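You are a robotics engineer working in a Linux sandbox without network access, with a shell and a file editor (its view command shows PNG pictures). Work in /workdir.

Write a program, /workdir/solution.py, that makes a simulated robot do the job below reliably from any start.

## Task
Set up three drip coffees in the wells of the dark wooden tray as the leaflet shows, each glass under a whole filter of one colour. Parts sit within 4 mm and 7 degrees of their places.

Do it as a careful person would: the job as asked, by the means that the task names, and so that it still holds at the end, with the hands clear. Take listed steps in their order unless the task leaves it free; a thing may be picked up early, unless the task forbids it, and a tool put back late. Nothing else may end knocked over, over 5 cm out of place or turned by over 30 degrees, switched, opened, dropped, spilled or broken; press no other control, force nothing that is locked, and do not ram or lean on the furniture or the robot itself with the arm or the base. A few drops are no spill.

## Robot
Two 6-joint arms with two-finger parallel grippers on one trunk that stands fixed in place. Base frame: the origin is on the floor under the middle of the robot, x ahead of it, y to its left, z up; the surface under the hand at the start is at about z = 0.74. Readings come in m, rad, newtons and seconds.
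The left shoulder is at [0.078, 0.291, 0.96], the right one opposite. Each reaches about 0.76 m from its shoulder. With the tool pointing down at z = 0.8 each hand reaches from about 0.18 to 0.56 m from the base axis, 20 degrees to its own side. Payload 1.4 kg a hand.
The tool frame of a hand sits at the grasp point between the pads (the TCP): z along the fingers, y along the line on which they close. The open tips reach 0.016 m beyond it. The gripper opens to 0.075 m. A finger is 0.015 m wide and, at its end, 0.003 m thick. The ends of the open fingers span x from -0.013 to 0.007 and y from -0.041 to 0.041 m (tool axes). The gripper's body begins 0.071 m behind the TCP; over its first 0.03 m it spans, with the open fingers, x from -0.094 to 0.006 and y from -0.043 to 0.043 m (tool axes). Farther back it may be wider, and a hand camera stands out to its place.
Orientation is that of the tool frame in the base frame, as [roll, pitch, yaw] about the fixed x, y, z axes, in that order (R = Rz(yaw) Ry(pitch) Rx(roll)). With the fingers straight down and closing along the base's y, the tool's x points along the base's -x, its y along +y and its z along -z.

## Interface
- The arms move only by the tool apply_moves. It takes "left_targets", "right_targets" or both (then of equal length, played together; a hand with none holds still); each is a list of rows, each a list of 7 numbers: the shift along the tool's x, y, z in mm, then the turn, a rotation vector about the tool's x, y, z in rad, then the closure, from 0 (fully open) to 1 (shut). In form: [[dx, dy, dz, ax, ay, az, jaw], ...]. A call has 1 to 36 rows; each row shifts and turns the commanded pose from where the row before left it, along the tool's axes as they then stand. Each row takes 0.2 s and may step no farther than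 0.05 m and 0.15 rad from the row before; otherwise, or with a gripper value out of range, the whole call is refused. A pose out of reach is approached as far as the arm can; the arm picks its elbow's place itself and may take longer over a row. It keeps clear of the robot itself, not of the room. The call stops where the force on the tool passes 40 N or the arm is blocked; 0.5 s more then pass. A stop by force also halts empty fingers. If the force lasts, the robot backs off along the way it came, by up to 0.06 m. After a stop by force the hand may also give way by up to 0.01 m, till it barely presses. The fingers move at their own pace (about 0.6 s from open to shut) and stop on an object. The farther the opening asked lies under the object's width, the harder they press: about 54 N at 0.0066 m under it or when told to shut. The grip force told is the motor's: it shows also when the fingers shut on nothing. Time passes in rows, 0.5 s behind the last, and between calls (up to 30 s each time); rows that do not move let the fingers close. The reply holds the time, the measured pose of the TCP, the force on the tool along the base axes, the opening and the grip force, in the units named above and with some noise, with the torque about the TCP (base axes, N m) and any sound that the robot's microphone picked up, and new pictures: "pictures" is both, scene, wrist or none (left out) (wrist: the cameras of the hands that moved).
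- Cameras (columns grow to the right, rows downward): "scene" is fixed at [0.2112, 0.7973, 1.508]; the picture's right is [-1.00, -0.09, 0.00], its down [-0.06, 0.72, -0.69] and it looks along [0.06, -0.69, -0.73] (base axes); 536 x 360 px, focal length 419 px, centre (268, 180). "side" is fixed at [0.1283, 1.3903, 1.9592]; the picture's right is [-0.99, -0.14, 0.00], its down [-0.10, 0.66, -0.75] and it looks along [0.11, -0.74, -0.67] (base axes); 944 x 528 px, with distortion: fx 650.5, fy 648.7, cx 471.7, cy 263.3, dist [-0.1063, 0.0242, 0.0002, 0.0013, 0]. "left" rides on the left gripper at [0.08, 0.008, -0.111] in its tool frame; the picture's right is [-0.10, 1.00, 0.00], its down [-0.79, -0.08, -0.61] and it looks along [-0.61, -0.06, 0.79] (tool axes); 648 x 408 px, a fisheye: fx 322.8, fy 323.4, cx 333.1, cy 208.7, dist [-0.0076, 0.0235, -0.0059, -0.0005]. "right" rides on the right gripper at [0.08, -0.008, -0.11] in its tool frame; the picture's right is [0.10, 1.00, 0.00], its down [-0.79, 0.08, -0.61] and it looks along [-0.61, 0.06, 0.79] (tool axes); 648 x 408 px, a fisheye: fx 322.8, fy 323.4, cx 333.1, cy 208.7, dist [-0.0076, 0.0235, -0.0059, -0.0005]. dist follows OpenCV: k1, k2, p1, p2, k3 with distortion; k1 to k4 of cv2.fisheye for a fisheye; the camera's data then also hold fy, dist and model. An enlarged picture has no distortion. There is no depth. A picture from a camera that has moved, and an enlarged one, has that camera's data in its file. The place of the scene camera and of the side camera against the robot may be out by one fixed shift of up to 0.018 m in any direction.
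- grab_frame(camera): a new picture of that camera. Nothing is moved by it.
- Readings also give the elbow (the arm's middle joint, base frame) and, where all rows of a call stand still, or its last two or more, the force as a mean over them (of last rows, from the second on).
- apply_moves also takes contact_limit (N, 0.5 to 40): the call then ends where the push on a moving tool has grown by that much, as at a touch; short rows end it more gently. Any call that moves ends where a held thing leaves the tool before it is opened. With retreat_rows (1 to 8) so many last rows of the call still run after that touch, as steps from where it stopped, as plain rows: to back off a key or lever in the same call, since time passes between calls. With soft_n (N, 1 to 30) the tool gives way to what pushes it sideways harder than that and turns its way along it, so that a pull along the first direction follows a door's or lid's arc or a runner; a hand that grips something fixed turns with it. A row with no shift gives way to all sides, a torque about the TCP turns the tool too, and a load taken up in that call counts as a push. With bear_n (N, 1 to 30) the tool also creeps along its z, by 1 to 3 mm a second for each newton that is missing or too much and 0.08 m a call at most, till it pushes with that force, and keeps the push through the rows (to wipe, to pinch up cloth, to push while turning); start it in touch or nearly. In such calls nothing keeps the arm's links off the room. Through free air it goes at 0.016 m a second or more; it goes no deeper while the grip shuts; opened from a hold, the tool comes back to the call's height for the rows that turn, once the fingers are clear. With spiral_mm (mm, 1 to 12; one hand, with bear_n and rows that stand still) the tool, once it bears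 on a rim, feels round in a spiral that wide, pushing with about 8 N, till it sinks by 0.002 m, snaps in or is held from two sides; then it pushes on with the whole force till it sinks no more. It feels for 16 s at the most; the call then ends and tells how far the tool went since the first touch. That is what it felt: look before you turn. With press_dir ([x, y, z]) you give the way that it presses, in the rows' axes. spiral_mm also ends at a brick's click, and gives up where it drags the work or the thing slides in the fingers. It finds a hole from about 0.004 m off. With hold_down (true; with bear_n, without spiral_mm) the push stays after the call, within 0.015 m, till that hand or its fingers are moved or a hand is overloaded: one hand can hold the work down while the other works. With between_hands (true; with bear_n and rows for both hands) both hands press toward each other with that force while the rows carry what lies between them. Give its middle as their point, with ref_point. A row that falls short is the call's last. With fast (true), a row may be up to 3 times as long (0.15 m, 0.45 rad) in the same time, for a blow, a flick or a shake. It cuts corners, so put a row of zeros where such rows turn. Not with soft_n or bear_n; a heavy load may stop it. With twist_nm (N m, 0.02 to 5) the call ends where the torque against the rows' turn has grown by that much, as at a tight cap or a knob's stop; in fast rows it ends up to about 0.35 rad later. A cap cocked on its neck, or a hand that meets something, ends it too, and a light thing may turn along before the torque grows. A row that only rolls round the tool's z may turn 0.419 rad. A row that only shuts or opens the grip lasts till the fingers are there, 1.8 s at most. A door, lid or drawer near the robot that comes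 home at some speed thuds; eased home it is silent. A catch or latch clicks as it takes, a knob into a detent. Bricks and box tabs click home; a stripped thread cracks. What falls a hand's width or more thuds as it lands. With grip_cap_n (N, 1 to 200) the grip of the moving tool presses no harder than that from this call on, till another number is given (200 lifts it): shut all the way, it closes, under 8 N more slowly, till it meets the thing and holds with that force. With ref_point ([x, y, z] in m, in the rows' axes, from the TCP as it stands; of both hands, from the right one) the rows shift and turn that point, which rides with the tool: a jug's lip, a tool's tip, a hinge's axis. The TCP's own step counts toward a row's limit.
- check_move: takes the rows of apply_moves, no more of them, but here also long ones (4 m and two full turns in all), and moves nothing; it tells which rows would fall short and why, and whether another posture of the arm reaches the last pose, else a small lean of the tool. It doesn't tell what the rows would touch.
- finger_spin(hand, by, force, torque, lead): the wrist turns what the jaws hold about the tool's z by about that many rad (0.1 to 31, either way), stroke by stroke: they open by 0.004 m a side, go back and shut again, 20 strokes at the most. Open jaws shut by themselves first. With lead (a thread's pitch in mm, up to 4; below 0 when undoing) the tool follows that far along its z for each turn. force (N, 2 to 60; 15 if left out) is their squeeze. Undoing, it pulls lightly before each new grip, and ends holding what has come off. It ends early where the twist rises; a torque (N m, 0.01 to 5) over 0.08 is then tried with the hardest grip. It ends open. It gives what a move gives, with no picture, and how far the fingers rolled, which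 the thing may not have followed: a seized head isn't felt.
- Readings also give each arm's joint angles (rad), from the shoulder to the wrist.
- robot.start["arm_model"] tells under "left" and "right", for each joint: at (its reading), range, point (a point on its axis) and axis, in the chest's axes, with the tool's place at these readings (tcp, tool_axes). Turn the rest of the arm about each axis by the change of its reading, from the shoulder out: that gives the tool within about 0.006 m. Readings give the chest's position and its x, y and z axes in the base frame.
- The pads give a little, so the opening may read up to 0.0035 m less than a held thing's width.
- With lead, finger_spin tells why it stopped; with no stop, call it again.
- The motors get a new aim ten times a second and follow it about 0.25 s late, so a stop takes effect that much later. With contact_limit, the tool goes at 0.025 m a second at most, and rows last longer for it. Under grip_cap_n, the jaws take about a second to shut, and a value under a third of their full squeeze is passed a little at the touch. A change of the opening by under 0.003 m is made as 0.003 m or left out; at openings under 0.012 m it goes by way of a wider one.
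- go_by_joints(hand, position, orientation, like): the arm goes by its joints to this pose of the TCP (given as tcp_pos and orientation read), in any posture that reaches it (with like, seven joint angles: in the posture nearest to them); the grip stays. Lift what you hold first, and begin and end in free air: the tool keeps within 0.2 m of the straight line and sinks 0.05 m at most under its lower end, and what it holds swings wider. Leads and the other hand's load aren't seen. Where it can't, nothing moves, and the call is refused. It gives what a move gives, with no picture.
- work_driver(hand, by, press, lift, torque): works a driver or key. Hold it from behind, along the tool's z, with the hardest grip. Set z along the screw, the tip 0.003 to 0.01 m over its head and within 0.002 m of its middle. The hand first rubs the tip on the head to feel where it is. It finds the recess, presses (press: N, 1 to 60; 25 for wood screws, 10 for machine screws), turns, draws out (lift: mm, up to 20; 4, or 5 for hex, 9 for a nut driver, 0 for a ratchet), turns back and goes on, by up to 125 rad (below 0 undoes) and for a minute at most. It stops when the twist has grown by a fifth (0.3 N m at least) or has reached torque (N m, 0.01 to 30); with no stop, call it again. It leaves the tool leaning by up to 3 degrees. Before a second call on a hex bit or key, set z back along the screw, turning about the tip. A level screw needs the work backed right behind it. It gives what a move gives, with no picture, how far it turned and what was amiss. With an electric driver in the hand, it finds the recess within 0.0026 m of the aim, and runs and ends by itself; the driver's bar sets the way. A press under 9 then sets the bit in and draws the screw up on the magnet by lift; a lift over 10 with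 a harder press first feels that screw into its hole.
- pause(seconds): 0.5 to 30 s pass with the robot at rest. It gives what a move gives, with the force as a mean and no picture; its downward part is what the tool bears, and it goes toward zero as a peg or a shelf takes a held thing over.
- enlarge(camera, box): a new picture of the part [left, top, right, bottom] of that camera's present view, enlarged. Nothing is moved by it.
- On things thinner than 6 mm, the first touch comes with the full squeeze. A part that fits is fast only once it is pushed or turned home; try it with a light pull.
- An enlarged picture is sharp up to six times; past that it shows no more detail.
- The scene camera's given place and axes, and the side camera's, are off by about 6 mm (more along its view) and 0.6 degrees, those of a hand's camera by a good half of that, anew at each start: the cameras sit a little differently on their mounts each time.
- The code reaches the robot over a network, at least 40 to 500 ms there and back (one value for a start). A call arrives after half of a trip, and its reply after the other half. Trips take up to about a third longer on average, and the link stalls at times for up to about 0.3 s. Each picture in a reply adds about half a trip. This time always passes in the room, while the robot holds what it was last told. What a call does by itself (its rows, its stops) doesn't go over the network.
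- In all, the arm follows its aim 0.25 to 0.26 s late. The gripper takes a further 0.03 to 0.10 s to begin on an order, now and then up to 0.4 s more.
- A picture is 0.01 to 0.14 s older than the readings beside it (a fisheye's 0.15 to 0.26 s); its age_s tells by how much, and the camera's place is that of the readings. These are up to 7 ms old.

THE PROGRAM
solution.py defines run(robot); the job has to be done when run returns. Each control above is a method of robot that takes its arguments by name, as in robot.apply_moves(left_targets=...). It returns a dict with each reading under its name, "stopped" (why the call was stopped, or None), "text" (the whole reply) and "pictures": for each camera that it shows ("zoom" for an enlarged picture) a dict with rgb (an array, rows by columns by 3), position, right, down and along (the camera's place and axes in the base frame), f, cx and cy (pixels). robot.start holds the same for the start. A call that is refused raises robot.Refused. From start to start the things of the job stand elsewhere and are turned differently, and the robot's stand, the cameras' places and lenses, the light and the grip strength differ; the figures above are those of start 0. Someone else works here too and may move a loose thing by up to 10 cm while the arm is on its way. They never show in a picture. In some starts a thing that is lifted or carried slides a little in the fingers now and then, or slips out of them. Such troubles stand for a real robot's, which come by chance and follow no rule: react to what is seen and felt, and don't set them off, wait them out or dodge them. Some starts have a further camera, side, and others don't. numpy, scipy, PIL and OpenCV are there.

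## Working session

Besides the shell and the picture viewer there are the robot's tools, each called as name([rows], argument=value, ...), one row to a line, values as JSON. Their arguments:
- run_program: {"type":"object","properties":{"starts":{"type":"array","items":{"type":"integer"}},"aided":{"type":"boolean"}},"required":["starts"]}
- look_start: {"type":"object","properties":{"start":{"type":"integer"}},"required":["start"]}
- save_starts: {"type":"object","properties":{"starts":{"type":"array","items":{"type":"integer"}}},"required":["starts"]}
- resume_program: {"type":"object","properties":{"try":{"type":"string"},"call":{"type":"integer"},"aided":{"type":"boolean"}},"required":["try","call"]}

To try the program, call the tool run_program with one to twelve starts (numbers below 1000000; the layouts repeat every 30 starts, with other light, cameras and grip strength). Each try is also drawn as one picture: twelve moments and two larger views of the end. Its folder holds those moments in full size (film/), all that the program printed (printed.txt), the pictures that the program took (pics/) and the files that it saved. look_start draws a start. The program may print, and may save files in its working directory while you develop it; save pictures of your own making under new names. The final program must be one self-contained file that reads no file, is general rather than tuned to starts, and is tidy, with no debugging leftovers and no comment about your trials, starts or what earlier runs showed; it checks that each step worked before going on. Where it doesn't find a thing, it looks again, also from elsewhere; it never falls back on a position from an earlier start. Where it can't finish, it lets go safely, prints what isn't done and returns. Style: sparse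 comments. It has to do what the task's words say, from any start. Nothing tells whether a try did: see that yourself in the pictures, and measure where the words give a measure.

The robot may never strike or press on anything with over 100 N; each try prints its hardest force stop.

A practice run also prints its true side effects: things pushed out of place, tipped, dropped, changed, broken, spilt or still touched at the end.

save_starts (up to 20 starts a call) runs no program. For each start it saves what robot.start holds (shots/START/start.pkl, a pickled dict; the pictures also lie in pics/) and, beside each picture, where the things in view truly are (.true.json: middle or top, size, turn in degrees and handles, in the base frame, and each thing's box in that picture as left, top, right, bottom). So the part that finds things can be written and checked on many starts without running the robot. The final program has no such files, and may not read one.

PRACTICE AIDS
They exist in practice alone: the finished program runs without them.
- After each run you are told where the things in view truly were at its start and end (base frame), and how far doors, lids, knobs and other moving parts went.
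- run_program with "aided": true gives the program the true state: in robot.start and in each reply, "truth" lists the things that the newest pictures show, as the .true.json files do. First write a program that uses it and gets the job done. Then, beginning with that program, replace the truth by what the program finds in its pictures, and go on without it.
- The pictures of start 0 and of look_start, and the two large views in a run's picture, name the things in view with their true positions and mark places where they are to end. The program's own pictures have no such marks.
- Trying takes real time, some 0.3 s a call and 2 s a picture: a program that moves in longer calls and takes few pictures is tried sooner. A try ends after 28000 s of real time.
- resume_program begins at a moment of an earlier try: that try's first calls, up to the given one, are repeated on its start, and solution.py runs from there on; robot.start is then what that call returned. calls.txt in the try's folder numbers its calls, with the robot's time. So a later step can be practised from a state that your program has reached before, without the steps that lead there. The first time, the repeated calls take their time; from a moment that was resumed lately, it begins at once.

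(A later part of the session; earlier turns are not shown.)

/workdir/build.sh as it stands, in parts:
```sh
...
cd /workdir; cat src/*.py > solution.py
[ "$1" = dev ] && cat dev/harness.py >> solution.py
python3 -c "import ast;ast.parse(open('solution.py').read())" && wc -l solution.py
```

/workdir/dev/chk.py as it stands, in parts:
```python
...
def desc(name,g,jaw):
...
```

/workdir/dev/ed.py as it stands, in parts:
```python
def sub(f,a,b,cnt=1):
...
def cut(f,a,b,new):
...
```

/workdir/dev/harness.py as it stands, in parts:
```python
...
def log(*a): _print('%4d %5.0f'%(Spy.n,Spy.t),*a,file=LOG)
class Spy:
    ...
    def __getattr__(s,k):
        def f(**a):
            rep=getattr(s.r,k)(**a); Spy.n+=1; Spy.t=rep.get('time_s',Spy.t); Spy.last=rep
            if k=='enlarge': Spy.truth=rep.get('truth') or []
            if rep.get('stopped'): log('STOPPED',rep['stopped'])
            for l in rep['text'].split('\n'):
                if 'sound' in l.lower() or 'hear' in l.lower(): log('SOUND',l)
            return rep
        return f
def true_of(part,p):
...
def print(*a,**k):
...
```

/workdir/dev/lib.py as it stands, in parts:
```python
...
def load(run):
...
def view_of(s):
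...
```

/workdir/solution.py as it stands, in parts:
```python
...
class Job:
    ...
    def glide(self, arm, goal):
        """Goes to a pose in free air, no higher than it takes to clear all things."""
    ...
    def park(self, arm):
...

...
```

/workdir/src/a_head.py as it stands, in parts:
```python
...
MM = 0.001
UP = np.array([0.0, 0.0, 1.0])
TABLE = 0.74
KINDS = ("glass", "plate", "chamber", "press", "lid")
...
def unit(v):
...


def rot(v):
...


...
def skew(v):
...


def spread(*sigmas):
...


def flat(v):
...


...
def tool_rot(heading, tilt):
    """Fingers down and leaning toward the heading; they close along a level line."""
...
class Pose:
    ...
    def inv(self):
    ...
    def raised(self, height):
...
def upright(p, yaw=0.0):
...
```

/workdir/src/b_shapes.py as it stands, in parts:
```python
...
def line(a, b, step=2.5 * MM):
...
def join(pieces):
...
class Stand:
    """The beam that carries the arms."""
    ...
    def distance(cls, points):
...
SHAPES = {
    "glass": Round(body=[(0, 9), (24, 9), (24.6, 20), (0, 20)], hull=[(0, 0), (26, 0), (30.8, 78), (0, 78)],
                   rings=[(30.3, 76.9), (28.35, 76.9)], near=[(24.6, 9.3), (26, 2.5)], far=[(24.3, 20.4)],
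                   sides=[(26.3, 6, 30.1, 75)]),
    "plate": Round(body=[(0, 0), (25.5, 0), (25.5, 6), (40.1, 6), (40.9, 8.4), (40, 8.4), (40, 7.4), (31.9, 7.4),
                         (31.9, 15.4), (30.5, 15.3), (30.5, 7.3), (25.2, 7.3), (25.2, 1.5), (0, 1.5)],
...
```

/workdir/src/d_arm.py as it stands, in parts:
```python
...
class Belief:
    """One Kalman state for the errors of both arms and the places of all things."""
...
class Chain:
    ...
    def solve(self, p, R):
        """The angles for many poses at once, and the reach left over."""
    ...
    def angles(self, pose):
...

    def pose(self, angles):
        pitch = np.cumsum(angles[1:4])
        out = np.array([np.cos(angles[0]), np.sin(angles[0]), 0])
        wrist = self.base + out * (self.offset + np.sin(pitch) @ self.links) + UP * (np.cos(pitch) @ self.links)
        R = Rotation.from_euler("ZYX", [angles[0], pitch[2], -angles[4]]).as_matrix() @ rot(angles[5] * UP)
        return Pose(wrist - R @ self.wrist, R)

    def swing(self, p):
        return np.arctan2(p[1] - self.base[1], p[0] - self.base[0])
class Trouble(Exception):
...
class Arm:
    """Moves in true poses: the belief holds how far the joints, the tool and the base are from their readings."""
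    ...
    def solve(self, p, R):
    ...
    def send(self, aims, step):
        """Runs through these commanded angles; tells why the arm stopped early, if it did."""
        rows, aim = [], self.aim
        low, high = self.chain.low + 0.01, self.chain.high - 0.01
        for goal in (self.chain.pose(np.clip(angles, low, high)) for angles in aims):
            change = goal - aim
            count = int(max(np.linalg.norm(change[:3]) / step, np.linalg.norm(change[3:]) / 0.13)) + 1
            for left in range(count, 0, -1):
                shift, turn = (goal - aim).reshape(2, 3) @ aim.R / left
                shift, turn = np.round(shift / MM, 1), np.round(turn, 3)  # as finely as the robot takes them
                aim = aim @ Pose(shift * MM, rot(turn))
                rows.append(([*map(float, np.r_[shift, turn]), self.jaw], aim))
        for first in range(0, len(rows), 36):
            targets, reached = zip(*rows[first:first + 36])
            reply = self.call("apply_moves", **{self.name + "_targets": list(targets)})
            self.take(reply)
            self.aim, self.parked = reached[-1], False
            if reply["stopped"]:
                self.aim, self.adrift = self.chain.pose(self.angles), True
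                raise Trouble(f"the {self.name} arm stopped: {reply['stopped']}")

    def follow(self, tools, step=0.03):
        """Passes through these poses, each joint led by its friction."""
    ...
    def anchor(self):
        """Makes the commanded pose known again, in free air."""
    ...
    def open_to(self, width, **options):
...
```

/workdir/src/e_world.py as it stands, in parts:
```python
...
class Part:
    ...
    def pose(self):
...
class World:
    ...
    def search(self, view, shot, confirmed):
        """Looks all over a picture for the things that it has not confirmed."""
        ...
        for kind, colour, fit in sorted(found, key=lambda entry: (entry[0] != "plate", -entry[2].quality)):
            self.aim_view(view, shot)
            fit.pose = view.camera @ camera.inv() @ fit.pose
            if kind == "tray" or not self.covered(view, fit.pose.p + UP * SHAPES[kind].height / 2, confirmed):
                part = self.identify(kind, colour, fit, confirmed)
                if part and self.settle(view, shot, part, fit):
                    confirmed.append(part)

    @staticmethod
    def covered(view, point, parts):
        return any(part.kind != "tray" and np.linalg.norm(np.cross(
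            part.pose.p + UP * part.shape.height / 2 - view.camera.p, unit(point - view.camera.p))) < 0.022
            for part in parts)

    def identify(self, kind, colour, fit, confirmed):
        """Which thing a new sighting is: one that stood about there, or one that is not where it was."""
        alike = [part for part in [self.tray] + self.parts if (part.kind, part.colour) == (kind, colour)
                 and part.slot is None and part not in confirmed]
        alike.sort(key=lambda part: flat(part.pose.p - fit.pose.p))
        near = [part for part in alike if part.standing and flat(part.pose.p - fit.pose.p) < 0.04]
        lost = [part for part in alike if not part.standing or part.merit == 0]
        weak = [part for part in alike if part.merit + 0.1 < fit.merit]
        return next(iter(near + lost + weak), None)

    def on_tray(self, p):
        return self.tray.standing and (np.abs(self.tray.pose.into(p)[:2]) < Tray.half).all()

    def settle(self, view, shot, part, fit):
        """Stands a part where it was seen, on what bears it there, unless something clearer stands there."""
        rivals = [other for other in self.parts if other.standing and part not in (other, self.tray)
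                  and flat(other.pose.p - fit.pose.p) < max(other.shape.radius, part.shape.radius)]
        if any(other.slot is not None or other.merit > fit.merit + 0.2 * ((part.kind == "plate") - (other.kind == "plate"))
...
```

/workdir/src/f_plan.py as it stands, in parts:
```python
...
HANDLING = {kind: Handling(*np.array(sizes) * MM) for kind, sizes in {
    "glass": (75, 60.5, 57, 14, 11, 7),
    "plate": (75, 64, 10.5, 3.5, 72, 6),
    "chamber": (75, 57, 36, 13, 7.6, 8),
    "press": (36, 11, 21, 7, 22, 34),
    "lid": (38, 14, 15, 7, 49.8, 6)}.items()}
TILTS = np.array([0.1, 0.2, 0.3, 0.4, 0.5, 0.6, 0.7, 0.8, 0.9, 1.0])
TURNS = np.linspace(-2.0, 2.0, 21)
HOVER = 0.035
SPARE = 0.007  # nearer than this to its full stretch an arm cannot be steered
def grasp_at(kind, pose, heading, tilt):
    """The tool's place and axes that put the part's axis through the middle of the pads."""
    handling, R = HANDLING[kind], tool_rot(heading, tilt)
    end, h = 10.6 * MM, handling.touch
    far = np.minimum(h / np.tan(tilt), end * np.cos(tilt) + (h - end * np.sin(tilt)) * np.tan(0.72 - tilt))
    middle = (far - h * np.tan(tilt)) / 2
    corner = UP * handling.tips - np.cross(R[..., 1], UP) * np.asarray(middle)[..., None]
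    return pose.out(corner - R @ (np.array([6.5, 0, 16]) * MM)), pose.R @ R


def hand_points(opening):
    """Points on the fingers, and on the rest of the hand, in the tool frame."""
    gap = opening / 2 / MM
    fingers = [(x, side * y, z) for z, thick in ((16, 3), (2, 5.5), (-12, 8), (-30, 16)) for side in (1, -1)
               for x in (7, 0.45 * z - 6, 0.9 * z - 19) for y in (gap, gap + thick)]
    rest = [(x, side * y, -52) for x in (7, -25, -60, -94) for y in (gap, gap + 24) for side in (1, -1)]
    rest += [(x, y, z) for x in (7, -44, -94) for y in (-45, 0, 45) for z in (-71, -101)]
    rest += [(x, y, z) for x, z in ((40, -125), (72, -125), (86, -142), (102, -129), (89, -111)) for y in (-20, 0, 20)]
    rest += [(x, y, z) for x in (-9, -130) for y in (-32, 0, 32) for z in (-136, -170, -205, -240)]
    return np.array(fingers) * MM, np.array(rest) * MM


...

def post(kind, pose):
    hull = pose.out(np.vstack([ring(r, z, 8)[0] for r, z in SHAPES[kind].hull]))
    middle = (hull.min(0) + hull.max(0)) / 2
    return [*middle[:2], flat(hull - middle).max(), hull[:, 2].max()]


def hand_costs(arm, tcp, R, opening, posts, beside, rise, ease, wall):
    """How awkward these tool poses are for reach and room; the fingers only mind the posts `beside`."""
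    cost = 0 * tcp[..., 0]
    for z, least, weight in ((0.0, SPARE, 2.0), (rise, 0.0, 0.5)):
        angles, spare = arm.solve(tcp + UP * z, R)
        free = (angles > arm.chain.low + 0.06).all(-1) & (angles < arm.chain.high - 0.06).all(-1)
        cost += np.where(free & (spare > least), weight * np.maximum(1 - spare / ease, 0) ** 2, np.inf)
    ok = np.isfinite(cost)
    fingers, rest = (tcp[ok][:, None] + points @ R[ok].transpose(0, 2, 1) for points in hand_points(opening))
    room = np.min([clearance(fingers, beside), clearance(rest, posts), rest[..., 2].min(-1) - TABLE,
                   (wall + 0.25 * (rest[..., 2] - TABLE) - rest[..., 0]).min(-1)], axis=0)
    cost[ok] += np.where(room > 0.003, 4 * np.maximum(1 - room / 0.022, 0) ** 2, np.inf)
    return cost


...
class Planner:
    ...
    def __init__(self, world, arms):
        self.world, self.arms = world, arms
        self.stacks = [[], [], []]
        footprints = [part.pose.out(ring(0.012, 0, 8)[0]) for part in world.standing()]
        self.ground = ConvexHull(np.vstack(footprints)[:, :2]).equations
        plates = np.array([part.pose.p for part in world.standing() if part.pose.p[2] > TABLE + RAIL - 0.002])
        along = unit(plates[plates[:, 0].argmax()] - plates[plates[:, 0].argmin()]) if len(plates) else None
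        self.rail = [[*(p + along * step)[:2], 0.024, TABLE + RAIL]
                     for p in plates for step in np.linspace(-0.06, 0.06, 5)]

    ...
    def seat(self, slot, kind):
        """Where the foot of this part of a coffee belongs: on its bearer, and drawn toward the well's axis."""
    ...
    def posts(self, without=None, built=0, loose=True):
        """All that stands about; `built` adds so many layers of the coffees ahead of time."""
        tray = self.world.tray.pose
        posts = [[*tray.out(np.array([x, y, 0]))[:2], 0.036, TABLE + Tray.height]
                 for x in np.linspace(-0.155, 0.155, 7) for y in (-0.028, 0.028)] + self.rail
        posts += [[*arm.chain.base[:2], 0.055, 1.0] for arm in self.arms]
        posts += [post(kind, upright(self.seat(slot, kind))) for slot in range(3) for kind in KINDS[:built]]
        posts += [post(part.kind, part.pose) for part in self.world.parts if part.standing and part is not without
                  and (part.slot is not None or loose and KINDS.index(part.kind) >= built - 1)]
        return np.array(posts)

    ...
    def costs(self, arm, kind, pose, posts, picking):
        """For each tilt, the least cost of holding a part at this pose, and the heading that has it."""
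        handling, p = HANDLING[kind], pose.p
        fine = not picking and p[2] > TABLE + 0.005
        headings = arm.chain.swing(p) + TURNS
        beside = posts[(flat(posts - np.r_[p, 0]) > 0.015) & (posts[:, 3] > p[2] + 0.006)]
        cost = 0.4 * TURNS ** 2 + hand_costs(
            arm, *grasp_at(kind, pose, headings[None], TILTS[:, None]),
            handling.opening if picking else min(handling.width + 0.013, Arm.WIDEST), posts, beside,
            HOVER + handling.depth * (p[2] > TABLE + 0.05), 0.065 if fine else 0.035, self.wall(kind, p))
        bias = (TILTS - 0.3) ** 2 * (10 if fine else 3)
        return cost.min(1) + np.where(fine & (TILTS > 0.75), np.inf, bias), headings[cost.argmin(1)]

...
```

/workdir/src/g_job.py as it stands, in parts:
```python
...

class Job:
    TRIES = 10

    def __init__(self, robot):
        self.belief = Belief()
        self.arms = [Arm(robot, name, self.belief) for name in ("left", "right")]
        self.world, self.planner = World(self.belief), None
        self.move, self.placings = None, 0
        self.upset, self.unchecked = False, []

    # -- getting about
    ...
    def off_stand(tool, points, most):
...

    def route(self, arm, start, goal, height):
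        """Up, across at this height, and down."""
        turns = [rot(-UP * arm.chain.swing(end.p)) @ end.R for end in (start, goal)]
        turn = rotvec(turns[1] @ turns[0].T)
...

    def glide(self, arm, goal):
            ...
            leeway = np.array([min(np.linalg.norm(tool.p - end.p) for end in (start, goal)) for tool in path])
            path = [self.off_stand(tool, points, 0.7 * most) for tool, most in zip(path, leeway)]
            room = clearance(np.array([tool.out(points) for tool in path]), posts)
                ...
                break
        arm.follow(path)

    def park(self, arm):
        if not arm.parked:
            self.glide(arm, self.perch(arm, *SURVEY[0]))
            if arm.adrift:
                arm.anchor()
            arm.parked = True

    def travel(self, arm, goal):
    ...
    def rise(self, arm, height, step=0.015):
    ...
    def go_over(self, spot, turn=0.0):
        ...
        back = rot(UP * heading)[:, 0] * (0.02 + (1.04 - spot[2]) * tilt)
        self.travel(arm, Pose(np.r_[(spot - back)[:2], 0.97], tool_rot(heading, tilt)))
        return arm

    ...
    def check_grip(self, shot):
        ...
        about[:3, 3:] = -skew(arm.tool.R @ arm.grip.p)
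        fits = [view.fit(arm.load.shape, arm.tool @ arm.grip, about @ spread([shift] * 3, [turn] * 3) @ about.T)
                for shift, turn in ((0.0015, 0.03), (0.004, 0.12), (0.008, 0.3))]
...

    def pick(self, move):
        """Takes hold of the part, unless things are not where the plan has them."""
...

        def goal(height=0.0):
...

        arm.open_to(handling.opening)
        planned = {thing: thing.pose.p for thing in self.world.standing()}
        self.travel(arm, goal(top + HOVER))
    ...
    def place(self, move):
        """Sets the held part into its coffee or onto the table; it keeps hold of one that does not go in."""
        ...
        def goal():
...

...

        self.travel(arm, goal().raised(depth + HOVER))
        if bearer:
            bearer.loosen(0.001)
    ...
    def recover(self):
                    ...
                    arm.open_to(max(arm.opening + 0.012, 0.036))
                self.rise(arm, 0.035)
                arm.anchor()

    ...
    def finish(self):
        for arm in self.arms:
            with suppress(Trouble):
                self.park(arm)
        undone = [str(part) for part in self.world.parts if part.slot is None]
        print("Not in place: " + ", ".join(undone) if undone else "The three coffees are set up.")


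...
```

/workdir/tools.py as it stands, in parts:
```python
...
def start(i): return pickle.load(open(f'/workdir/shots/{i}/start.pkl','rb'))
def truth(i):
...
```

```bash
cd /workdir && cat > /tmp/e1.py <<'EOF'
import sys; sys.path.insert(0,'dev'); from ed import *
sub(D,'''    def pose(self, angles):
        pitch = np.cumsum(angles[1:4])
        out = np.array([np.cos(angles[0]), np.sin(angles[0]), 0])
        wrist = self.base + out * (self.offset + np.sin(pitch) @ self.links) + UP * (np.cos(pitch) @ self.links)
        R = Rotation.from_euler("ZYX", [angles[0], pitch[2], -angles[4]]).as_matrix() @ rot(angles[5] * UP)
        return Pose(wrist - R @ self.wrist, R)
''','''    def pose(self, angles):
        swing, pitch, links = angles[..., :1], np.cumsum(angles[..., 1:4], -1), self.links[:, None]
        out = np.concatenate([np.cos(swing), np.sin(swing), 0 * swing], -1)
        wrist = self.base + out * (self.offset + np.sin(pitch) @ links) + UP * (np.cos(pitch) @ links)
        R = Rotation.from_euler("ZYX", np.concatenate([swing, pitch[..., 2:], -angles[..., 4:5]], -1)).as_matrix()
        R = R @ rot(angles[..., 5:] * UP)
        return Pose(wrist - R @ self.wrist, R)
''')
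sub(D,'''            if reply["stopped"]:
                self.aim, self.adrift = self.chain.pose(self.angles), True
                raise Trouble(f"the {self.name} arm stopped: {reply['stopped']}")
''','''            short, measured = "hand out of reach" in reply["text"], self.chain.pose(self.angles)
            self.adrift |= short
            if reply["stopped"] or short and np.linalg.norm((self.aim - measured) * np.repeat([1, 0.1], 3)) > 0.025:
                self.aim, self.adrift = measured, True
                raise Trouble(f"the {self.name} arm stopped: {reply['stopped'] or 'it cannot go there'}")
''')
sub(F,'''def post(kind, pose):''','''def berth(arm, angles, opening):
    """How far the hand is, at each set of angles, from where the robot halts it to spare its own body."""
    tool, local = arm.chain.pose(angles), np.vstack(hand_points(opening))
    points = tool.p[:, None] + local @ tool.R.transpose(0, 2, 1)
    beam = Stand.distance(points) - np.where((local[:, [0, 2]] < 0.01).all(1), 0.016, 0.003)
    return np.minimum(beam, flat(points - arm.chain.base) - np.interp(points[..., 2], [0.98, 1.02], [0.066, 0.056])).min(1)


def post(kind, pose):''')
sub(F,'''    for z, least, weight in ((0.0, SPARE, 2.0), (rise, 0.0, 0.5)):''','''    for z, least, weight in ((rise, 0.0, 0.5), (0.0, SPARE, 2.0)):''')
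sub(F,'''    ok = np.isfinite(cost)
''','''    ok = np.isfinite(cost)
    if not ok.any():
        return cost
''')
sub(F,'''                   (wall + 0.25 * (rest[..., 2] - TABLE) - rest[..., 0]).min(-1)], axis=0)''','''                   (wall + 0.25 * (rest[..., 2] - TABLE) - rest[..., 0]).min(-1), berth(arm, angles[ok], opening)], 0)''')
sub(F,'''        posts += [[*arm.chain.base[:2], 0.055, 1.0] for arm in self.arms]
''','')
sub(F,'''        self.stacks = [[], [], []]
''','''        self.stacks = [[], [], []]
        self.tried = []  # (arm, place, heading): a second try had better come from another side
''')
sub(F,'''        bias = (TILTS - 0.3) ** 2 * (10 if fine else 3)
''','''        for other, place, heading in self.tried:
            cost += 1.5 * (other is arm and flat(place - p) < 0.015 and abs(place[2] - p[2]) < 0.005) * (
                np.abs(headings - heading) < 0.45)
        bias = (TILTS - 0.3) ** 2 * (10 if fine else 3)
''')
cut(G,'''    @staticmethod
    def within_reach''','''    def route(''','''    @staticmethod
    def within_reach(arm, tool):
        out = rot(UP * arm.chain.swing(tool.p))[:, 0]
        for _ in range(6):
            tool = Pose(tool.p - out * max(SPARE - arm.solve(tool.p, tool.R)[1], 0), tool.R)
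        return tool

    @staticmethod
    def off_robot(arm, tool, points, most):
        """Shifts a pose away from the robot's own body, if need be, and by this much at most."""
        shifts = np.outer(np.linspace(0, min(most, 0.16), 25), unit(rot(UP * arm.chain.swing(tool.p))[:, 0] + [1, 0, 0]))
        room = np.minimum(berth(arm, arm.solve(tool.p + shifts, tool.R)[0], arm.opening) + 0.016,
                          Stand.distance(tool.out(points) + shifts[:, None]).min(1))
        return Pose(tool.p + shifts[np.minimum(room, 0.028).argmax()], tool.R)

''')
sub(G,"self.off_stand(tool, points, 0.7 * most)","self.off_robot(arm, tool, points, 0.7 * most)")
sub(G,'''        arm.follow(path)

''','''        arm.follow(path)
        if arm.adrift:
            arm.anchor()

''')
sub(G,'''            if arm.adrift:
                arm.anchor()
            arm.parked = True''','''            arm.parked = True''')
sub(G,'''        arm.open_to(handling.opening)
''','''        self.planner.tried.append((arm, part.pose.p, move.pick))
        arm.open_to(handling.opening)
''')
sub(G,'''        self.travel(arm, goal().raised(depth + HOVER))
''','''        self.planner.tried.append((arm, seat(), move.place))
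        self.travel(arm, goal().raised(depth + HOVER))
''')
EOF
python3 /tmp/e1.py && cat dev/ed.py && cat dev/t_survey.out; ps aux | grep t_survey | head
```

```text
def sub(f,a,b,cnt=1):
    s=open(f).read(); assert a in s,(f,a); open(f,'w').write(s.replace(a,b,cnt))
def cut(f,a,b,new):
    s=open(f).read(); i=s.index(a); j=s.index(b,i) if b else len(s); open(f,'w').write(s[:i]+new+s[j:])
A,B,C,D,E,F,G=['/workdir/src/'+n+'.py' for n in 'a_head b_shapes c_vision d_arm e_world f_plan g_job'.split()]
012.8 74s n16 mean [0.9 2.2] sd [4.8 1.4] bad [] unsure []
013.31 69s n16 mean [-0.  -2.2] sd [1.7 0.8] bad [] unsure []
013.36 71s n16 mean [ 0.3 -1.3] sd [1.9 0.8] bad [] unsure []
013.39 65s n16 mean [-9.1  0.7] sd [1.1 1.2] bad ['gold filter plate'] unsure ['clear glass', 'gold plate', 'blue press']
013.40 72s n16 mean [-3.  -2.5] sd [2.4 1.2] bad [] unsure ['gold plate']
013.41 71s n16 mean [0.3 0.2] sd [0.5 0.6] bad ['gold filter press'] unsure ['gold press']
agent     6195  0.0  0.0   4320  2648 ?        S    16:21   0:00 grep t_survey
```

```bash
cd /workdir && cat > /tmp/e2.py <<'EOF'
import sys; sys.path.insert(0,'dev'); from ed import *
cut(G,'''        fits = [view.fit(arm.load.shape, arm.tool @ arm.grip''','''    def pick(self''','''        best = None
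        for slide, shift, turn in GRIP_DOUBTS:
            if slide and best and best.quality > 0.55:
                break
            guess = (arm.tool @ arm.grip).raised(-slide)
            fit = view.fit(arm.load.shape, guess, about @ spread([shift] * 3, [turn] * 3) @ about.T)
            if fit and fit.share > 0.2 and fit.quality > (best.quality + 0.03 if best else 0.42):
                best = fit
        if best:
            arm.grip = arm.tool.inv() @ best.pose
        return best

''')
sub(G,'''

class Job:''','''GRIP_DOUBTS = [(0, 0.0015, 0.03), (0, 0.004, 0.12), (0, 0.008, 0.3),  # how far slid down, and how unsure in place and turn
               (0.008, 0.004, 0.12), (0.016, 0.004, 0.12), (-0.008, 0.004, 0.12)]


class Job:''')
sub(G,'''        self.travel(arm, Pose(np.r_[(spot - back)[:2], 0.97], tool_rot(heading, tilt)))
''','''        goal = Pose(np.r_[(spot - back)[:2], 0.97], tool_rot(heading, tilt))
        self.travel(arm, self.off_robot(arm, goal, np.zeros((1, 3)), 0.16))
''')
sub(G,'''                self.rise(arm, 0.035)
                arm.anchor()''','''                with suppress(Trouble):
                    self.rise(arm, 0.035)
                arm.anchor()''')
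sub('dev/harness.py',"""            for l in rep['text'].split('\\n'):
""","""            for l in rep['text'].split('\\n'):
                if 'out of reach' in l: log('SHORT',l[:150])
""")
EOF
python3 /tmp/e2.py && cat > /tmp/t.py <<'EOF'
import sys; sys.path.insert(0,'/workdir/dev')
from lib import *
S,_=load('020.106')
for i in (47,48,49,50):
    s=S[i]; v=view_of(s); grip=Pose(*s['load'][2:]); tool=s['tool']
    about=np.eye(6); about[:3,3:]=-skew(tool.R@grip.p)
    for slide,shift,turn in GRIP_DOUBTS:
        f=v.fit(SHAPES['glass'],(tool@grip).raised(-slide),about@spread([shift]*3,[turn]*3)@about.T)
        print(i,slide,'%.2f %.2f'%(f.quality,f.share),(tool.inv()@f.pose).p*1e3)
EOF
python3 /tmp/t.py; python3 dev/t_plan.py 0 11 13 16 19 27 29
```

```text
47 0 0.30 0.95 [19.97  0.65 70.72]
47 0 0.28 0.95 [19.96  0.67 72.52]
47 0 0.57 0.96 [19.95  1.11 87.47]
47 0.008 0.72 0.96 [19.87  1.08 87.57]
47 0.016 0.72 0.96 [19.86  1.08 87.56]
47 -0.008 0.27 0.86 [16.85  0.96 61.81]
48 0 0.30 0.94 [19.35  0.8  72.73]
48 0 0.31 0.96 [18.61  1.16 72.88]
48 0 0.30 0.94 [19.68  0.68 72.14]
48 0.008 0.66 0.96 [19.72  1.08 87.64]
48 0.016 0.66 0.96 [19.87  1.15 87.53]
48 -0.008 0.26 0.81 [17.52  0.98 61.65]
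49 0 0.33 0.96 [20.34  0.26 70.68]
49 0 0.32 0.95 [20.73  0.   71.49]
49 0 0.30 0.95 [20.44  0.04 71.93]
49 0.008 0.71 0.96 [21.36 -0.09 86.54]
49 0.016 0.71 0.96 [21.36 -0.09 86.54]
49 -0.008 0.24 0.91 [16.08  0.21 64.87]
50 0 0.33 0.96 [20.9   0.09 70.59]
50 0 0.33 0.95 [21.51 -0.12 70.76]
50 0 0.32 0.96 [20.62  0.09 71.5 ]
50 0.008 0.72 0.96 [22.14 -0.17 85.93]
50 0.016 0.71 0.96 [22.22 -0.14 85.86]
50 -0.008 0.25 0.88 [17.    0.8  65.56]
0 14s bpl:L0.3/3.5 rpr:L0.1/3.7
11 11s rpr:L0.5/2.6
13 25s [cgl:L0.1/1.3] FAIL(gold chamber)
16 24s cgl:L0.2/3.3 gch:R0.2/3.4 [rli:R0.1/2.8]
19 25s FAIL(clear glass) FAIL(blue press)
27 12s
29 13s rch:R0.7/3.5
```

```bash
cd /workdir && cat dev/t_why.py; python3 - <<'EOF'
import sys; sys.path.insert(0,'/workdir/dev')
from lib import *
for st in (13,19,16,0,29):
    print(st,[(t['name'].replace(' filter','').replace('coffee ',''),np.round(t['centre'][:2],3).tolist()) for t in truth(st) if t['centre'][0]<.34])
EOF
ls shots/13/pics shots/19/pics
```

```text
from lib import *
class Rob: pass
def sim(st):
    r=Rob(); r.start=start(st); b=Belief(); arms=[Arm(r,n,b) for n in('left','right')]; W=World(b)
    for t in truth(st):
        k=t['name'].split(); p=[p for p in W.unsure() if not p.standing and p.kind==k[-1] and (k[0]=='coffee' or p.colour==k[0])][0]
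        p.put([*t['centre'][:2],t['foot_top_z'][0]],.001,np.radians(t['yaw'])%np.pi)
    P=Planner(W,arms)
    for kind in KINDS:
        for it in range(9):
            tasks=[(p,s) for p in W.parts if p.kind==kind and p.slot is None and p.standing for s in P.slots_for(p)]
            if not tasks: break
            m=P.choose(tasks)
            if m.part is None:
                p,s=tasks[0]; print(st,'FAIL',p,p.pose.p,'seat',P.seat(s,kind))
                for a in arms: print(a.name,'pick',P.costs(a,kind,p.pose,P.posts(p),True)[0],'fixed',P.costs(a,kind,p.pose,P.posts(loose=False),True)[0].min(),'place',P.costs(a,kind,upright(P.seat(s,kind)),P.posts(p),False)[0])
                print('spots',len(P.spots(p.shape.radius,P.posts(),(p.pose.p,),40)))
                return
            if m.slot is None: m.part.put(m.spot,.001)
            else: m.part.put(P.seat(m.slot,kind),.001); m.part.slot=m.slot; P.stacks[m.slot].append(m.part)
for st in map(int,sys.argv[1:]): sim(st)
13 [('glass', [0.238, 0.315]), ('red press', [0.261, 0.048]), ('red lid', [0.28, -0.472]), ('glass', [0.253, 0.171]), ('gold chamber', [0.206, -0.261]), ('blue chamber', [0.303, -0.308])]
19 [('glass', [0.201, 0.218]), ('red press', [0.222, -0.064]), ('red lid', [0.209, -0.526]), ('gold chamber', [0.338, -0.457]), ('gold press', [0.216, -0.163]), ('gold lid', [0.257, -0.245]), ('blue chamber', [0.252, -0.347]), ('blue press', [0.181, 0.119])]
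16 [('glass', [0.237, 0.305]), ('red press', [0.241, -0.001]), ('red lid', [0.227, -0.32]), ('gold chamber', [0.216, -0.22]), ('gold press', [0.227, 0.215]), ('blue plate', [0.243, 0.463]), ('blue chamber', [0.222, -0.477])]
0 [('glass', [0.273, 0.281]), ('red press', [0.203, -0.113]), ('red lid', [0.318, -0.391]), ('gold chamber', [0.294, -0.162]), ('gold press', [0.235, 0.042]), ('gold lid', [0.312, -0.272]), ('blue plate', [0.229, 0.427]), ('blue press', [0.252, 0.171])]
29 [('red chamber', [0.324, -0.359]), ('red press', [0.224, 0.064]), ('red lid', [0.286, -0.222]), ('glass', [0.241, 0.264]), ('gold chamber', [0.212, -0.114]), ('blue plate', [0.283, 0.509]), ('blue press', [0.263, 0.357])]
shots/13/pics:
000_left.json
000_left.png
000_left.true.json
000_right.json
000_right.png
000_right.true.json
000_scene.json
000_scene.png
000_scene.true.json
000_side.json
000_side.png
000_side.true.json

shots/19/pics:
000_left.json
000_left.png
000_left.true.json
000_right.json
000_right.png
000_right.true.json
000_scene.json
000_scene.png
000_scene.true.json
000_side.json
000_side.png
000_side.true.json
```

```bash
cd /workdir && cat > /tmp/e3.py <<'EOF'
import sys; sys.path.insert(0,'dev'); from ed import *
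cut(F,'''    handling, R = HANDLING[kind], tool_rot(heading, tilt)''','''def hand_points''','''    handling, R = HANDLING[kind], tool_rot(heading, tilt)
    ahead, _, up = np.moveaxis(tool_rot(0.0, tilt) @ PAD.T, -2, 0)
    lowest = up.min(-1, keepdims=True)
    ahead = np.where(up < lowest + handling.touch, ahead, np.nan)
    middle = (np.nanmin(ahead, -1, keepdims=True) + np.nanmax(ahead, -1, keepdims=True)) / 2
    return pose.out(UP * (handling.tips - lowest) - np.cross(R[..., 1], UP) * middle), pose.R @ R


''')
sub(F,'''TILTS = np.array([0.1, 0.2, 0.3, 0.4, 0.5, 0.6, 0.7, 0.8, 0.9, 1.0])
''','''CORNERS = np.array([(6.5, 0, -20), (6.5, 0, 16), (-4.15, 0, 15.9), (-27, 0, -10)]) * MM
PAD = join(line(a, b, 0.1 * MM) for a, b in zip(CORNERS, CORNERS[1:]))[0]
TILTS = np.linspace(-0.4, 1.0, 15)
''')
sub(F,"np.where(fine & (TILTS > 0.75), np.inf, bias)","np.where(fine & (np.abs(TILTS - 0.4) > 0.35), np.inf, bias)")
EOF
cat > /tmp/t.py <<'EOF'
import sys; sys.path.insert(0,'/workdir/dev')
from lib import *
for k in KINDS: print(k,np.array([grasp_at(k,upright([0,0,0]),0.,t)[0][[0,2]] for t in (.1,.3,.6,1.)]).ravel()*1e3)
EOF
python3 /tmp/t.py; python3 /tmp/e3.py; python3 /tmp/t.py;  python3 dev/t_plan.py 0 11 13 16 19 27 29; cat dev/t_survey.out
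```

```text
glass [-4.32 73.57 -3.84 74.21 -3.74 73.88 -1.18 71.11]
plate [-1.1  27.07 -3.12 27.71 -5.03 27.38 -8.35 24.61]
chamber [-4.01 52.57 -3.77 53.21 -4.02 52.88 -2.11 50.11]
press [-2.17 37.57 -3.36 38.21 -5.71 37.88 -6.75 35.11]
lid [-2.17 31.57 -3.36 32.21 -5.71 31.88 -6.75 29.11]
glass [-4.31 73.56 -3.84 74.19 -3.75 73.85 -1.89 71.09]
plate [-1.08 27.06 -3.1  27.69 -4.98 27.35 -8.34 24.59]
chamber [-4.01 52.56 -3.76 53.19 -4.03 52.85 -2.65 50.09]
press [-2.15 37.56 -3.34 38.19 -5.71 37.85 -6.7  35.09]
lid [-2.15 31.56 -3.34 32.19 -5.71 31.85 -6.7  29.09]
0 19s bpl:L0.3/3.5 rpr:L0.1/3.7
11 14s rpr:L0.5/2.6
13 39s [cgl:L-0.0/1.1] [gch:R-0.3/3.3]
16 37s cgl:L0.2/3.3 gch:R0.2/3.4 [rli:R-0.1/1.2]
19 37s [cgl:L-0.1/4.0] FAIL(blue press)
27 17s
29 18s rch:R0.7/3.5
012.8 74s n16 mean [0.9 2.2] sd [4.8 1.4] bad [] unsure []
013.31 69s n16 mean [-0.  -2.2] sd [1.7 0.8] bad [] unsure []
013.36 71s n16 mean [ 0.3 -1.3] sd [1.9 0.8] bad [] unsure []
013.39 65s n16 mean [-9.1  0.7] sd [1.1 1.2] bad ['gold filter plate'] unsure ['clear glass', 'gold plate', 'blue press']
013.40 72s n16 mean [-3.  -2.5] sd [2.4 1.2] bad [] unsure ['gold plate']
013.41 71s n16 mean [0.3 0.2] sd [0.5 0.6] bad ['gold filter press'] unsure ['gold press']
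013.44 73s n16 mean [ 2.8 -0.7] sd [0.4 0.3] bad ['gold filter plate'] unsure ['gold plate']
013.45 69s n16 mean [ 0.7 -1.8] sd [0.8 0.5] bad [] unsure []
013.47 78s n16 mean [ 2.  -0.5] sd [1.8 0.8] bad [] unsure []
013.48 76s n16 mean [-1.5 -2. ] sd [1.4 0.9] bad [] unsure []
013.50 73s n16 mean [-4.4  0.7] sd [1.2 1.1] bad ['gold filter plate'] unsure ['gold plate', 'blue chamber']
013.51 77s n16 mean [-1.8  0.4] sd [0.8 0.6] bad [] unsure []
013.52 82s n16 mean [-4.4  1.5] sd [0.9 0.4] bad [] unsure []
018.36 80s n16 mean [ 0.2 -1.6] sd [1.6 0.7] bad [] unsure []
```

```bash
cd /workdir && cat > /tmp/t.py <<'EOF'
import sys; sys.path.insert(0,'/workdir/dev')
from lib import *
class Rob: pass
r=Rob(); r.start=start(19); b=Belief(); arms=[Arm(r,n,b) for n in('left','right')]
np.set_printoptions(precision=0,linewidth=200)
for kind,p,op in (('press',[.181,.119,.74],.036),('glass',[.201,.218,.74],.075)):
  a=arms[0]; p=np.array(p); H=np.radians(np.arange(-180,181,20)); print(kind,'swing',np.degrees(a.chain.swing(p))); print('    ',np.degrees(H))
  for t in TILTS[:9]:
    tcp,R=grasp_at(kind,upright(p),H,t+0*H); q,sp=a.solve(tcp,R); free=((q>a.chain.low+.06)&(q<a.chain.high-.06)).all(1)
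    print('%.1f'%t,np.where(free,berth(a,q,op)*1e3,np.nan))
EOF
python3 /tmp/t.py; python3 dev/t_why.py 19
```

```text
press swing -56.236944259344774
     [-180. -160. -140. -120. -100.  -80.  -60.  -40.  -20.    0.   20.   40.   60.   80.  100.  120.  140.  160.  180.]
-0.4 [-92. -92. -92. -90. -64. -39. -29. -21. -15.  -7. -15. -21. -29. -39.  nan  nan  nan  nan -92.]
-0.3 [-82. -82. -82. -82. -64. -40. -32. -21. -15.  -7. -15. -21. -32.  nan  nan  nan  nan  nan -82.]
-0.2 [-71. -71. -71. -71. -59. -41. -35. -25. -15.  -8. -15. -25. -35.  nan  nan  nan  nan  nan -71.]
-0.1 [-61. -61. -61. -61. -58. -42. -38. -30. -17.  -8. -17. -30. -38.  nan  nan  nan  nan  nan -61.]
-0.0 [-52. -53. -56. -52. -52. -43. -41. -34. -24.  -9. -24. -34. -41.  nan  nan  nan  nan  nan -52.]
0.1 [ nan -50. -53. -50. -46. -44. -44. -38. -31. -16. -31. -38. -44.  nan  nan  nan  nan  nan  nan]
0.2 [ nan -46. -50. -48. -43. -45. -46. -42. -35. -24. -35. -42.  nan  nan  nan  nan  nan  nan  nan]
0.3 [ nan -41. -46. -45. -42. -46. -49. -46. -38. -31. -38. -46.  nan  nan  nan  nan  nan  nan  nan]
0.4 [ nan -37. -42. -43. -41. -47. -52. -51. -43. -38. -43. -51.  nan  nan  nan  nan  nan  nan  nan]
glass swing -30.18058224820996
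     [-180. -160. -140. -120. -100.  -80.  -60.  -40.  -20.    0.   20.   40.   60.   80.  100.  120.  140.  160.  180.]
-0.4 [ nan -56. -56. -56. -56. -33. -27. -19.  -8.   6.  -8. -19. -27. -33. -56.  nan  nan  nan  nan]
-0.3 [ nan -46. -51. -50. -46. -33. -28. -18.  -7.   7.  -7. -18. -28. -33. -46.  nan  nan  nan  nan]
-0.2 [ nan -42. -47. -47. -41. -34. -29. -19.  -6.   8.  -6. -19. -29. -34. -41.  nan  nan  nan  nan]
-0.1 [ nan -40. -43. -43. -40. -34. -31. -21.  -7.   8.  -7. -21. -31. -34. -40.  nan  nan  nan  nan]
-0.0 [ nan  nan -38. -38. -38. -35. -32. -24. -12.   5. -12. -24. -32. -35.  nan  nan  nan  nan  nan]
0.1 [ nan  nan -33. -33. -35. -35. -33. -25. -23.  -0. -16. -25. -33. -35.  nan  nan  nan  nan  nan]
0.2 [ nan  nan -28. -31. -34. -36. -35. -34. -34.  -3. -17. -27. -35. -36.  nan  nan  nan  nan  nan]
0.3 [ nan  nan -25. -30. -32. -36. -36. -43. -43.  -6. -19. -29. -36.  nan  nan  nan  nan  nan  nan]
0.4 [ nan  nan  nan -29. -32. -36. -37. -51. -51. -10. -22. -31. -37.  nan  nan  nan  nan  nan  nan]
19 FAIL blue press [0.18 0.12 0.74] seat [ 0.37 -0.15  0.85]
left pick [inf inf inf inf inf inf inf inf inf inf inf inf inf inf inf] fixed inf place [ inf  inf  inf  inf  inf  inf  inf  inf  inf 0.99 0.99 1.6   inf  inf  inf]
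right pick [inf inf inf inf inf inf inf inf inf inf inf inf inf inf inf] fixed inf place [inf inf inf inf inf 0.4 0.1 0.  0.1 0.4 0.9 1.6 inf inf inf]
spots 38
```

```bash
cd /workdir && cat > dev/x_check2.py <<'EOF'

import pickle,re
def rows_to(a,b,jaw):
    shift,turn=(b-a).reshape(2,3)@a.R
    return [*map(float,np.r_[shift/MM,turn]),jaw]
def run(robot):
    J=Job(robot); arm=J.arms[0]; out=[]
    for a in J.arms: J.park(a)
    J.glide(arm,Pose(np.array([.32,.119,.95]),tool_rot(0,0.)))
    for jaw in (.5,0.):
      for z in (.767,.78,.795,.815):
        for tilt in (-.5,-.35,-.2,-.1,0,.1,.2):
          for h in (0,.15,.4):
            R=tool_rot(h,tilt); path=[arm.aim,Pose(np.array([.3,.119,.87]),R)]+[Pose(np.array([x,.119,z]),R) for x in (.26,.24,.22,.21,.2,.19,.18,.17,.16,.15,.14)]
            try: rep=robot.check_move(**{arm.name+'_targets':[rows_to(a,b,jaw) for a,b in zip(path,path[1:])]})
            except robot.Refused as e: print(e); continue
            out.append((jaw,z,tilt,h,[(q.p,q.R) for q in path],rep['text']))
    pickle.dump(out,open('check.pkl','wb'))
EOF
cat src/*.py dev/x_check2.py > solution.py
```

```text
(no output)
```

run_program(starts=[19], aided=true)

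```text
start 19: the program ran to its end; ended at 38 s after 173 calls; force stops 0; side effects: none; picture: runs/024_start19/film.png
truly, at the start (base frame, m): coffee tray middle [0.37, -0.037, 0.749], turned -90.0 degrees; coffee glass middle [0.201, 0.218, 0.779], turned 22.0 degrees; red filter plate middle [0.47, 0.329, 0.772], turned -95.0 degrees; red filter chamber middle [0.587, -0.326, 0.768], turned -23.0 degrees; red filter press middle [0.222, -0.064, 0.756], turned -109.0 degrees; red filter lid middle [0.209, -0.526, 0.754], turned -5.0 degrees; coffee glass middle [0.392, 0.216, 0.779], turned -99.0 degrees; gold filter plate middle [0.589, 0.319, 0.772], turned -95.0 degrees; gold filter chamber middle [0.338, -0.457, 0.768], turned 53.0 degrees; gold filter press middle [0.216, -0.163, 0.756], turned -71.0 degrees; gold filter lid middle [0.257, -0.245, 0.754], turned 6.0 degrees; coffee glass middle [0.511, 0.096, 0.779], turned 125.0 degrees; blue filter plate middle [0.35, 0.34, 0.772], turned -95.0 degrees; blue filter chamber middle [0.252, -0.347, 0.768], turned 74.0 degrees; blue filter press middle [0.181, 0.119, 0.756], turned -53.0 degrees; blue filter lid middle [0.375, -0.341, 0.754], turned 74.0 degrees
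truly, at the end (base frame, m): coffee tray middle [0.37, -0.037, 0.749], turned -90.0 degrees; coffee glass middle [0.201, 0.218, 0.779], turned 22.0 degrees; red filter plate middle [0.47, 0.329, 0.772], turned -95.0 degrees; red filter chamber middle [0.587, -0.326, 0.768], turned -23.0 degrees; red filter press middle [0.222, -0.064, 0.756], turned -109.0 degrees; red filter lid middle [0.209, -0.526, 0.754], turned -5.0 degrees; coffee glass middle [0.392, 0.216, 0.779], turned -99.0 degrees; gold filter plate middle [0.589, 0.319, 0.772], turned -95.0 degrees; gold filter chamber middle [0.338, -0.457, 0.768], turned 53.0 degrees; gold filter press middle [0.216, -0.163, 0.756], turned -71.0 degrees; gold filter lid middle [0.257, -0.245, 0.754], turned 6.0 degrees; coffee glass middle [0.511, 0.096, 0.779], turned 125.0 degrees; blue filter plate middle [0.35, 0.34, 0.772], turned -95.0 degrees; blue filter chamber middle [0.252, -0.347, 0.768], turned 74.0 degrees; blue filter press middle [0.181, 0.119, 0.756], turned -53.0 degrees; blue filter lid middle [0.375, -0.341, 0.754], turned 74.0 degrees
```

```bash
cd /workdir && cat > dev/chk3.py <<'EOF'
from lib import *
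import re
class Rob: pass
r=Rob(); r.start=start(0); b=Belief(); arm=Arm(r,'left',b)
O=pickle.load(open('/workdir/runs/024_start19/check.pkl','rb')); T={}; B=[]
for jaw,z,tilt,h,path,text in O:
    m=re.search(r'\(row (\d+): (.*?); short by ([\d.]+) m and ([\d.]+)',text)
    x=np.nan
    if m and 'body' in m[2]:
        row=int(m[1]); x=path[row][0][0]+float(m[3]); g=Pose(np.array([x,.119,z]),path[row][1]); B.append((jaw,g))
        x=(x*1e3,berth(arm,arm.chain.angles(g)[None],.075*(1-jaw))[0]*1e3)
    T.setdefault((jaw,h,z),[]).append('%4.0f(%3.0f)'%x if m and 'body' in m[2] else '    -    ')
if __name__=='__main__':
    print('tilt -.5 -.35 -.2 -.1 0 .1 .2')
    for k in sorted(T): print('%.1f %.2f %.3f'%k,*T[k])
    print(O[3][-1][:600])
EOF
cd dev && python3 chk3.py
```

```text
tilt -.5 -.35 -.2 -.1 0 .1 .2
0.0 0.00 0.767  158(-30)  162(-26)  165(-23)  169(-19)  171(-17)  179(-16)  269( -8)
0.0 0.00 0.780  164(-24)  166(-22)  168(-20)  170(-18)  171(-17)  179(-16)  186(-16)
0.0 0.00 0.795  171(-17)  171(-17)  171(-17)  171(-17)  171(-17)  178(-16)  184(-18)
0.0 0.00 0.815  178(-10)  176(-12)  174(-14)  173(-15)  171(-17)  175(-16)  180(-16)
0.0 0.15 0.767  165(-29)  168(-27)  173(-22)  176(-19)  180(-17)  186(-16)  269(-10)
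0.0 0.15 0.780  171(-23)  173(-22)  175(-20)  176(-19)  180(-17)  186(-16)  192(-16)
0.0 0.15 0.795  179(-15)  178(-17)  178(-17)  177(-18)  180(-17)  186(-16)  192(-16)
0.0 0.15 0.815  184(-10)  182(-13)  180(-15)  179(-16)  180(-16)  184(-15)  187(-16)
0.0 0.40 0.767  178(-26)  181(-23)  185(-19)  189(-18)  194(-17)  200(-16)  268( -8)
0.0 0.40 0.780  181(-23)  184(-20)  185(-19)  189(-18)  194(-17)  200(-16)  206(-15)
0.0 0.40 0.795  187(-17)  188(-16)  186(-18)  189(-18)  194(-17)  199(-17)  205(-16)
0.0 0.40 0.815  193(-11)  191(-13)  189(-15)  189(-16)  192(-16)  196(-15)  201(-16)
0.5 0.00 0.767  158(-30)  162(-26)  165(-23)  169(-19)  171(-17)  179(-16)  269( -8)
0.5 0.00 0.780  164(-24)  166(-22)  168(-20)  170(-18)  171(-17)  179(-16)  186(-16)
0.5 0.00 0.795  171(-17)  171(-17)  171(-17)  171(-17)  171(-17)  178(-16)  184(-18)
0.5 0.00 0.815  178(-10)  176(-12)  174(-14)  173(-15)  171(-17)  175(-16)  180(-16)
0.5 0.15 0.767  165(-27)  168(-24)  173(-19)  176(-16)  180(-15)  186(-16)  269(-10)
0.5 0.15 0.780  171(-21)  173(-19)  175(-17)  176(-16)  180(-15)  186(-16)  192(-16)
0.5 0.15 0.795  179(-13)  178(-14)  178(-14)  177(-15)  180(-14)  186(-16)  192(-16)
0.5 0.15 0.815  184( -8)  182(-10)  180(-12)  179(-13)  180(-13)  184(-15)  187(-16)
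0.5 0.40 0.767  178(-19)  181(-16)  185(-12)  189(-10)  194(-11)  200(-13)  268( -8)
0.5 0.40 0.780  181(-16)  184(-13)  185(-12)  189(-10)  194(-11)  200(-11)  206(-12)
0.5 0.40 0.795  187(-10)  188( -9)  186(-11)  189(-10)  194(-11)  199(-12)  205(-13)
0.5 0.40 0.815  193( -4)  191( -6)  189( -8)  189(-10)  192(-12)  196(-13)  201(-12)
left hand would fall short: row 11, 12 (row 11: the arm would meet the robot's body; short by 0.012 m and 0.0 rad; no clear posture reaches the last pose from here)
```

```bash
cd /workdir/dev && cat > chk2.py <<'EOF'
from chk import *
import chk3
np.set_printoptions(precision=0)
Bd+=[('left',g,j,0) for j,g in chk3.B]
def PTS(w):
    pts=np.vstack(hand_points(.075)); return np.vstack([pts,np.array([(x,y,z) for x in (7,-94) for y in (-w,w) for z in (-71,-90)])*MM])
def gd(name,g,jaw,pts,r=.066,rw=.052):
    arm=arms[name]; P=g.out(pts)
    return min((Stand.distance(P)).min(),(flat(P-arm.chain.base)-np.interp(P[:,2],[.98,1.02],[r,rw])).min())
print(np.arange(-40,40,5))
for w in (45,58):
    pts=PTS(w); b=np.array([gd(*x[:3],pts) for x in Bd])*1e3; f=np.array([gd(*x,pts) for x in Free])*1e3
    print(np.histogram(b,np.arange(-40,41,5))[0],(b>40).sum()); print(np.histogram(f,np.arange(-40,41,5))[0],(f<-40).sum())
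for x,v in zip(Bd,b):
    if v>4: d=desc(x[0],x[1],0); print('%.0f'%v,'st %.0f'%(d[0]*1e3),d[1]*1e3,'rad %.0f z %.0f'%(d[2]*1e3,d[3]*1e3),d[4]*1e3,np.degrees(d[5]),x[1].p*1e3)
EOF
python3 chk2.py
```

```text
[-40 -35 -30 -25 -20 -15 -10  -5   0   5  10  15  20  25  30  35]
[  2   3   2  14  16  28  65 278  87   1   1   0   0   0   0   0] 0
[ 0  1  3  5  9 13 24 41 54 68 61 55 81 82 81 66] 1
[  2   3   2  14  16  29  65 287  77   1   1   0   0   0   0   0] 0
[ 0  1  3  6 10 11 24 44 53 72 59 58 80 81 80 65] 1
5 st 5 [-60.  62. -52.] rad 372 z 838 [ 102.   20. -129.] [ 63.  43.  79.  40.  26. -54.] [235. 130. 780.]
15 st 30 [ 102.  -20. -129.] rad 70 z 1030 [  -9.   32. -205.] [-50. -48. 146.  55.  51. -57.] [235. 254. 907.]
4 st 4 [  7. -62. -52.] rad 144 z 856 [-94. -62. -52.] [ 43.  12. 129.  47. -17. 115.] [227. 443. 777.]
4 st 4 [ 102.  -20. -129.] rad 136 z 869 [ 102.   20. -129.] [-30.  17. 126.  25.   5. -22.] [282. 170. 765.]
5 st 5 [  7. -54. -30.] rad 164 z 863 [-60. -62. -52.] [ 54.  14. 125.  52. -27. 111.] [224. 458. 789.]
5 st 30 [  7. -38.  16.] rad 71 z 968 [-25. -62. -52.] [-15. -32. 128.  83. -12.  87.] [188. 272. 912.]
```

```bash
cd /workdir && cat > /tmp/e4.py <<'EOF'
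import sys; sys.path.insert(0,'dev'); from ed import *
cut(F,'def berth(','def post(','''def berth(arm, angles):
    """How far the hand is, at each set of angles, from where the robot halts it to spare its own body."""
    tool = arm.chain.pose(angles)
    points = tool.p[:, None] + np.vstack(hand_points(Arm.WIDEST)) @ tool.R.transpose(0, 2, 1)
    shoulder = flat(points - arm.chain.base) - np.interp(points[..., 2], [0.98, 1.02], [0.066, 0.056])
    return np.minimum(Stand.distance(points), shoulder).min(1) - 0.002


''')
sub(F,"berth(arm, angles[ok], opening)], 0)","berth(arm, angles[ok])], axis=0)")
sub(G,"berth(arm, arm.solve(tool.p + shifts, tool.R)[0], arm.opening) + 0.016","berth(arm, arm.solve(tool.p + shifts, tool.R)[0]) + 0.012")
EOF
python3 /tmp/e4.py; python3 dev/t_plan.py 0 11 13 16 19 27 29; tail -n +15 dev/t_survey.out
```

```text
0 21s
11 15s rpr:L0.7/3.5
13 28s [gch:R-0.3/2.4]
16 33s [rli:R-0.0/1.2]
19 39s [cgl:L-0.1/1.7] [bpr:L-0.0/3.8]
27 15s
29 15s rch:R0.7/3.5
018.48 80s n16 mean [-1.7 -2. ] sd [1.5 0.9] bad [] unsure []
019.60 74s n16 mean [-2.3 -1. ] sd [1.2 0.5] bad [] unsure []
019.61 81s n16 mean [ 0.3 -1.9] sd [1.7 0.8] bad ['gold filter plate'] unsure ['gold plate']
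019.62 77s n16 mean [ 4.3 -0.3] sd [0.5 0.4] bad [] unsure []
019.64 81s n16 mean [3.  0.2] sd [0.5 0.5] bad [] unsure []
019.65 79s n16 mean [-5.7 -1.3] sd [0.5 0.9] bad ['red filter chamber'] unsure ['clear glass', 'red chamber']
```

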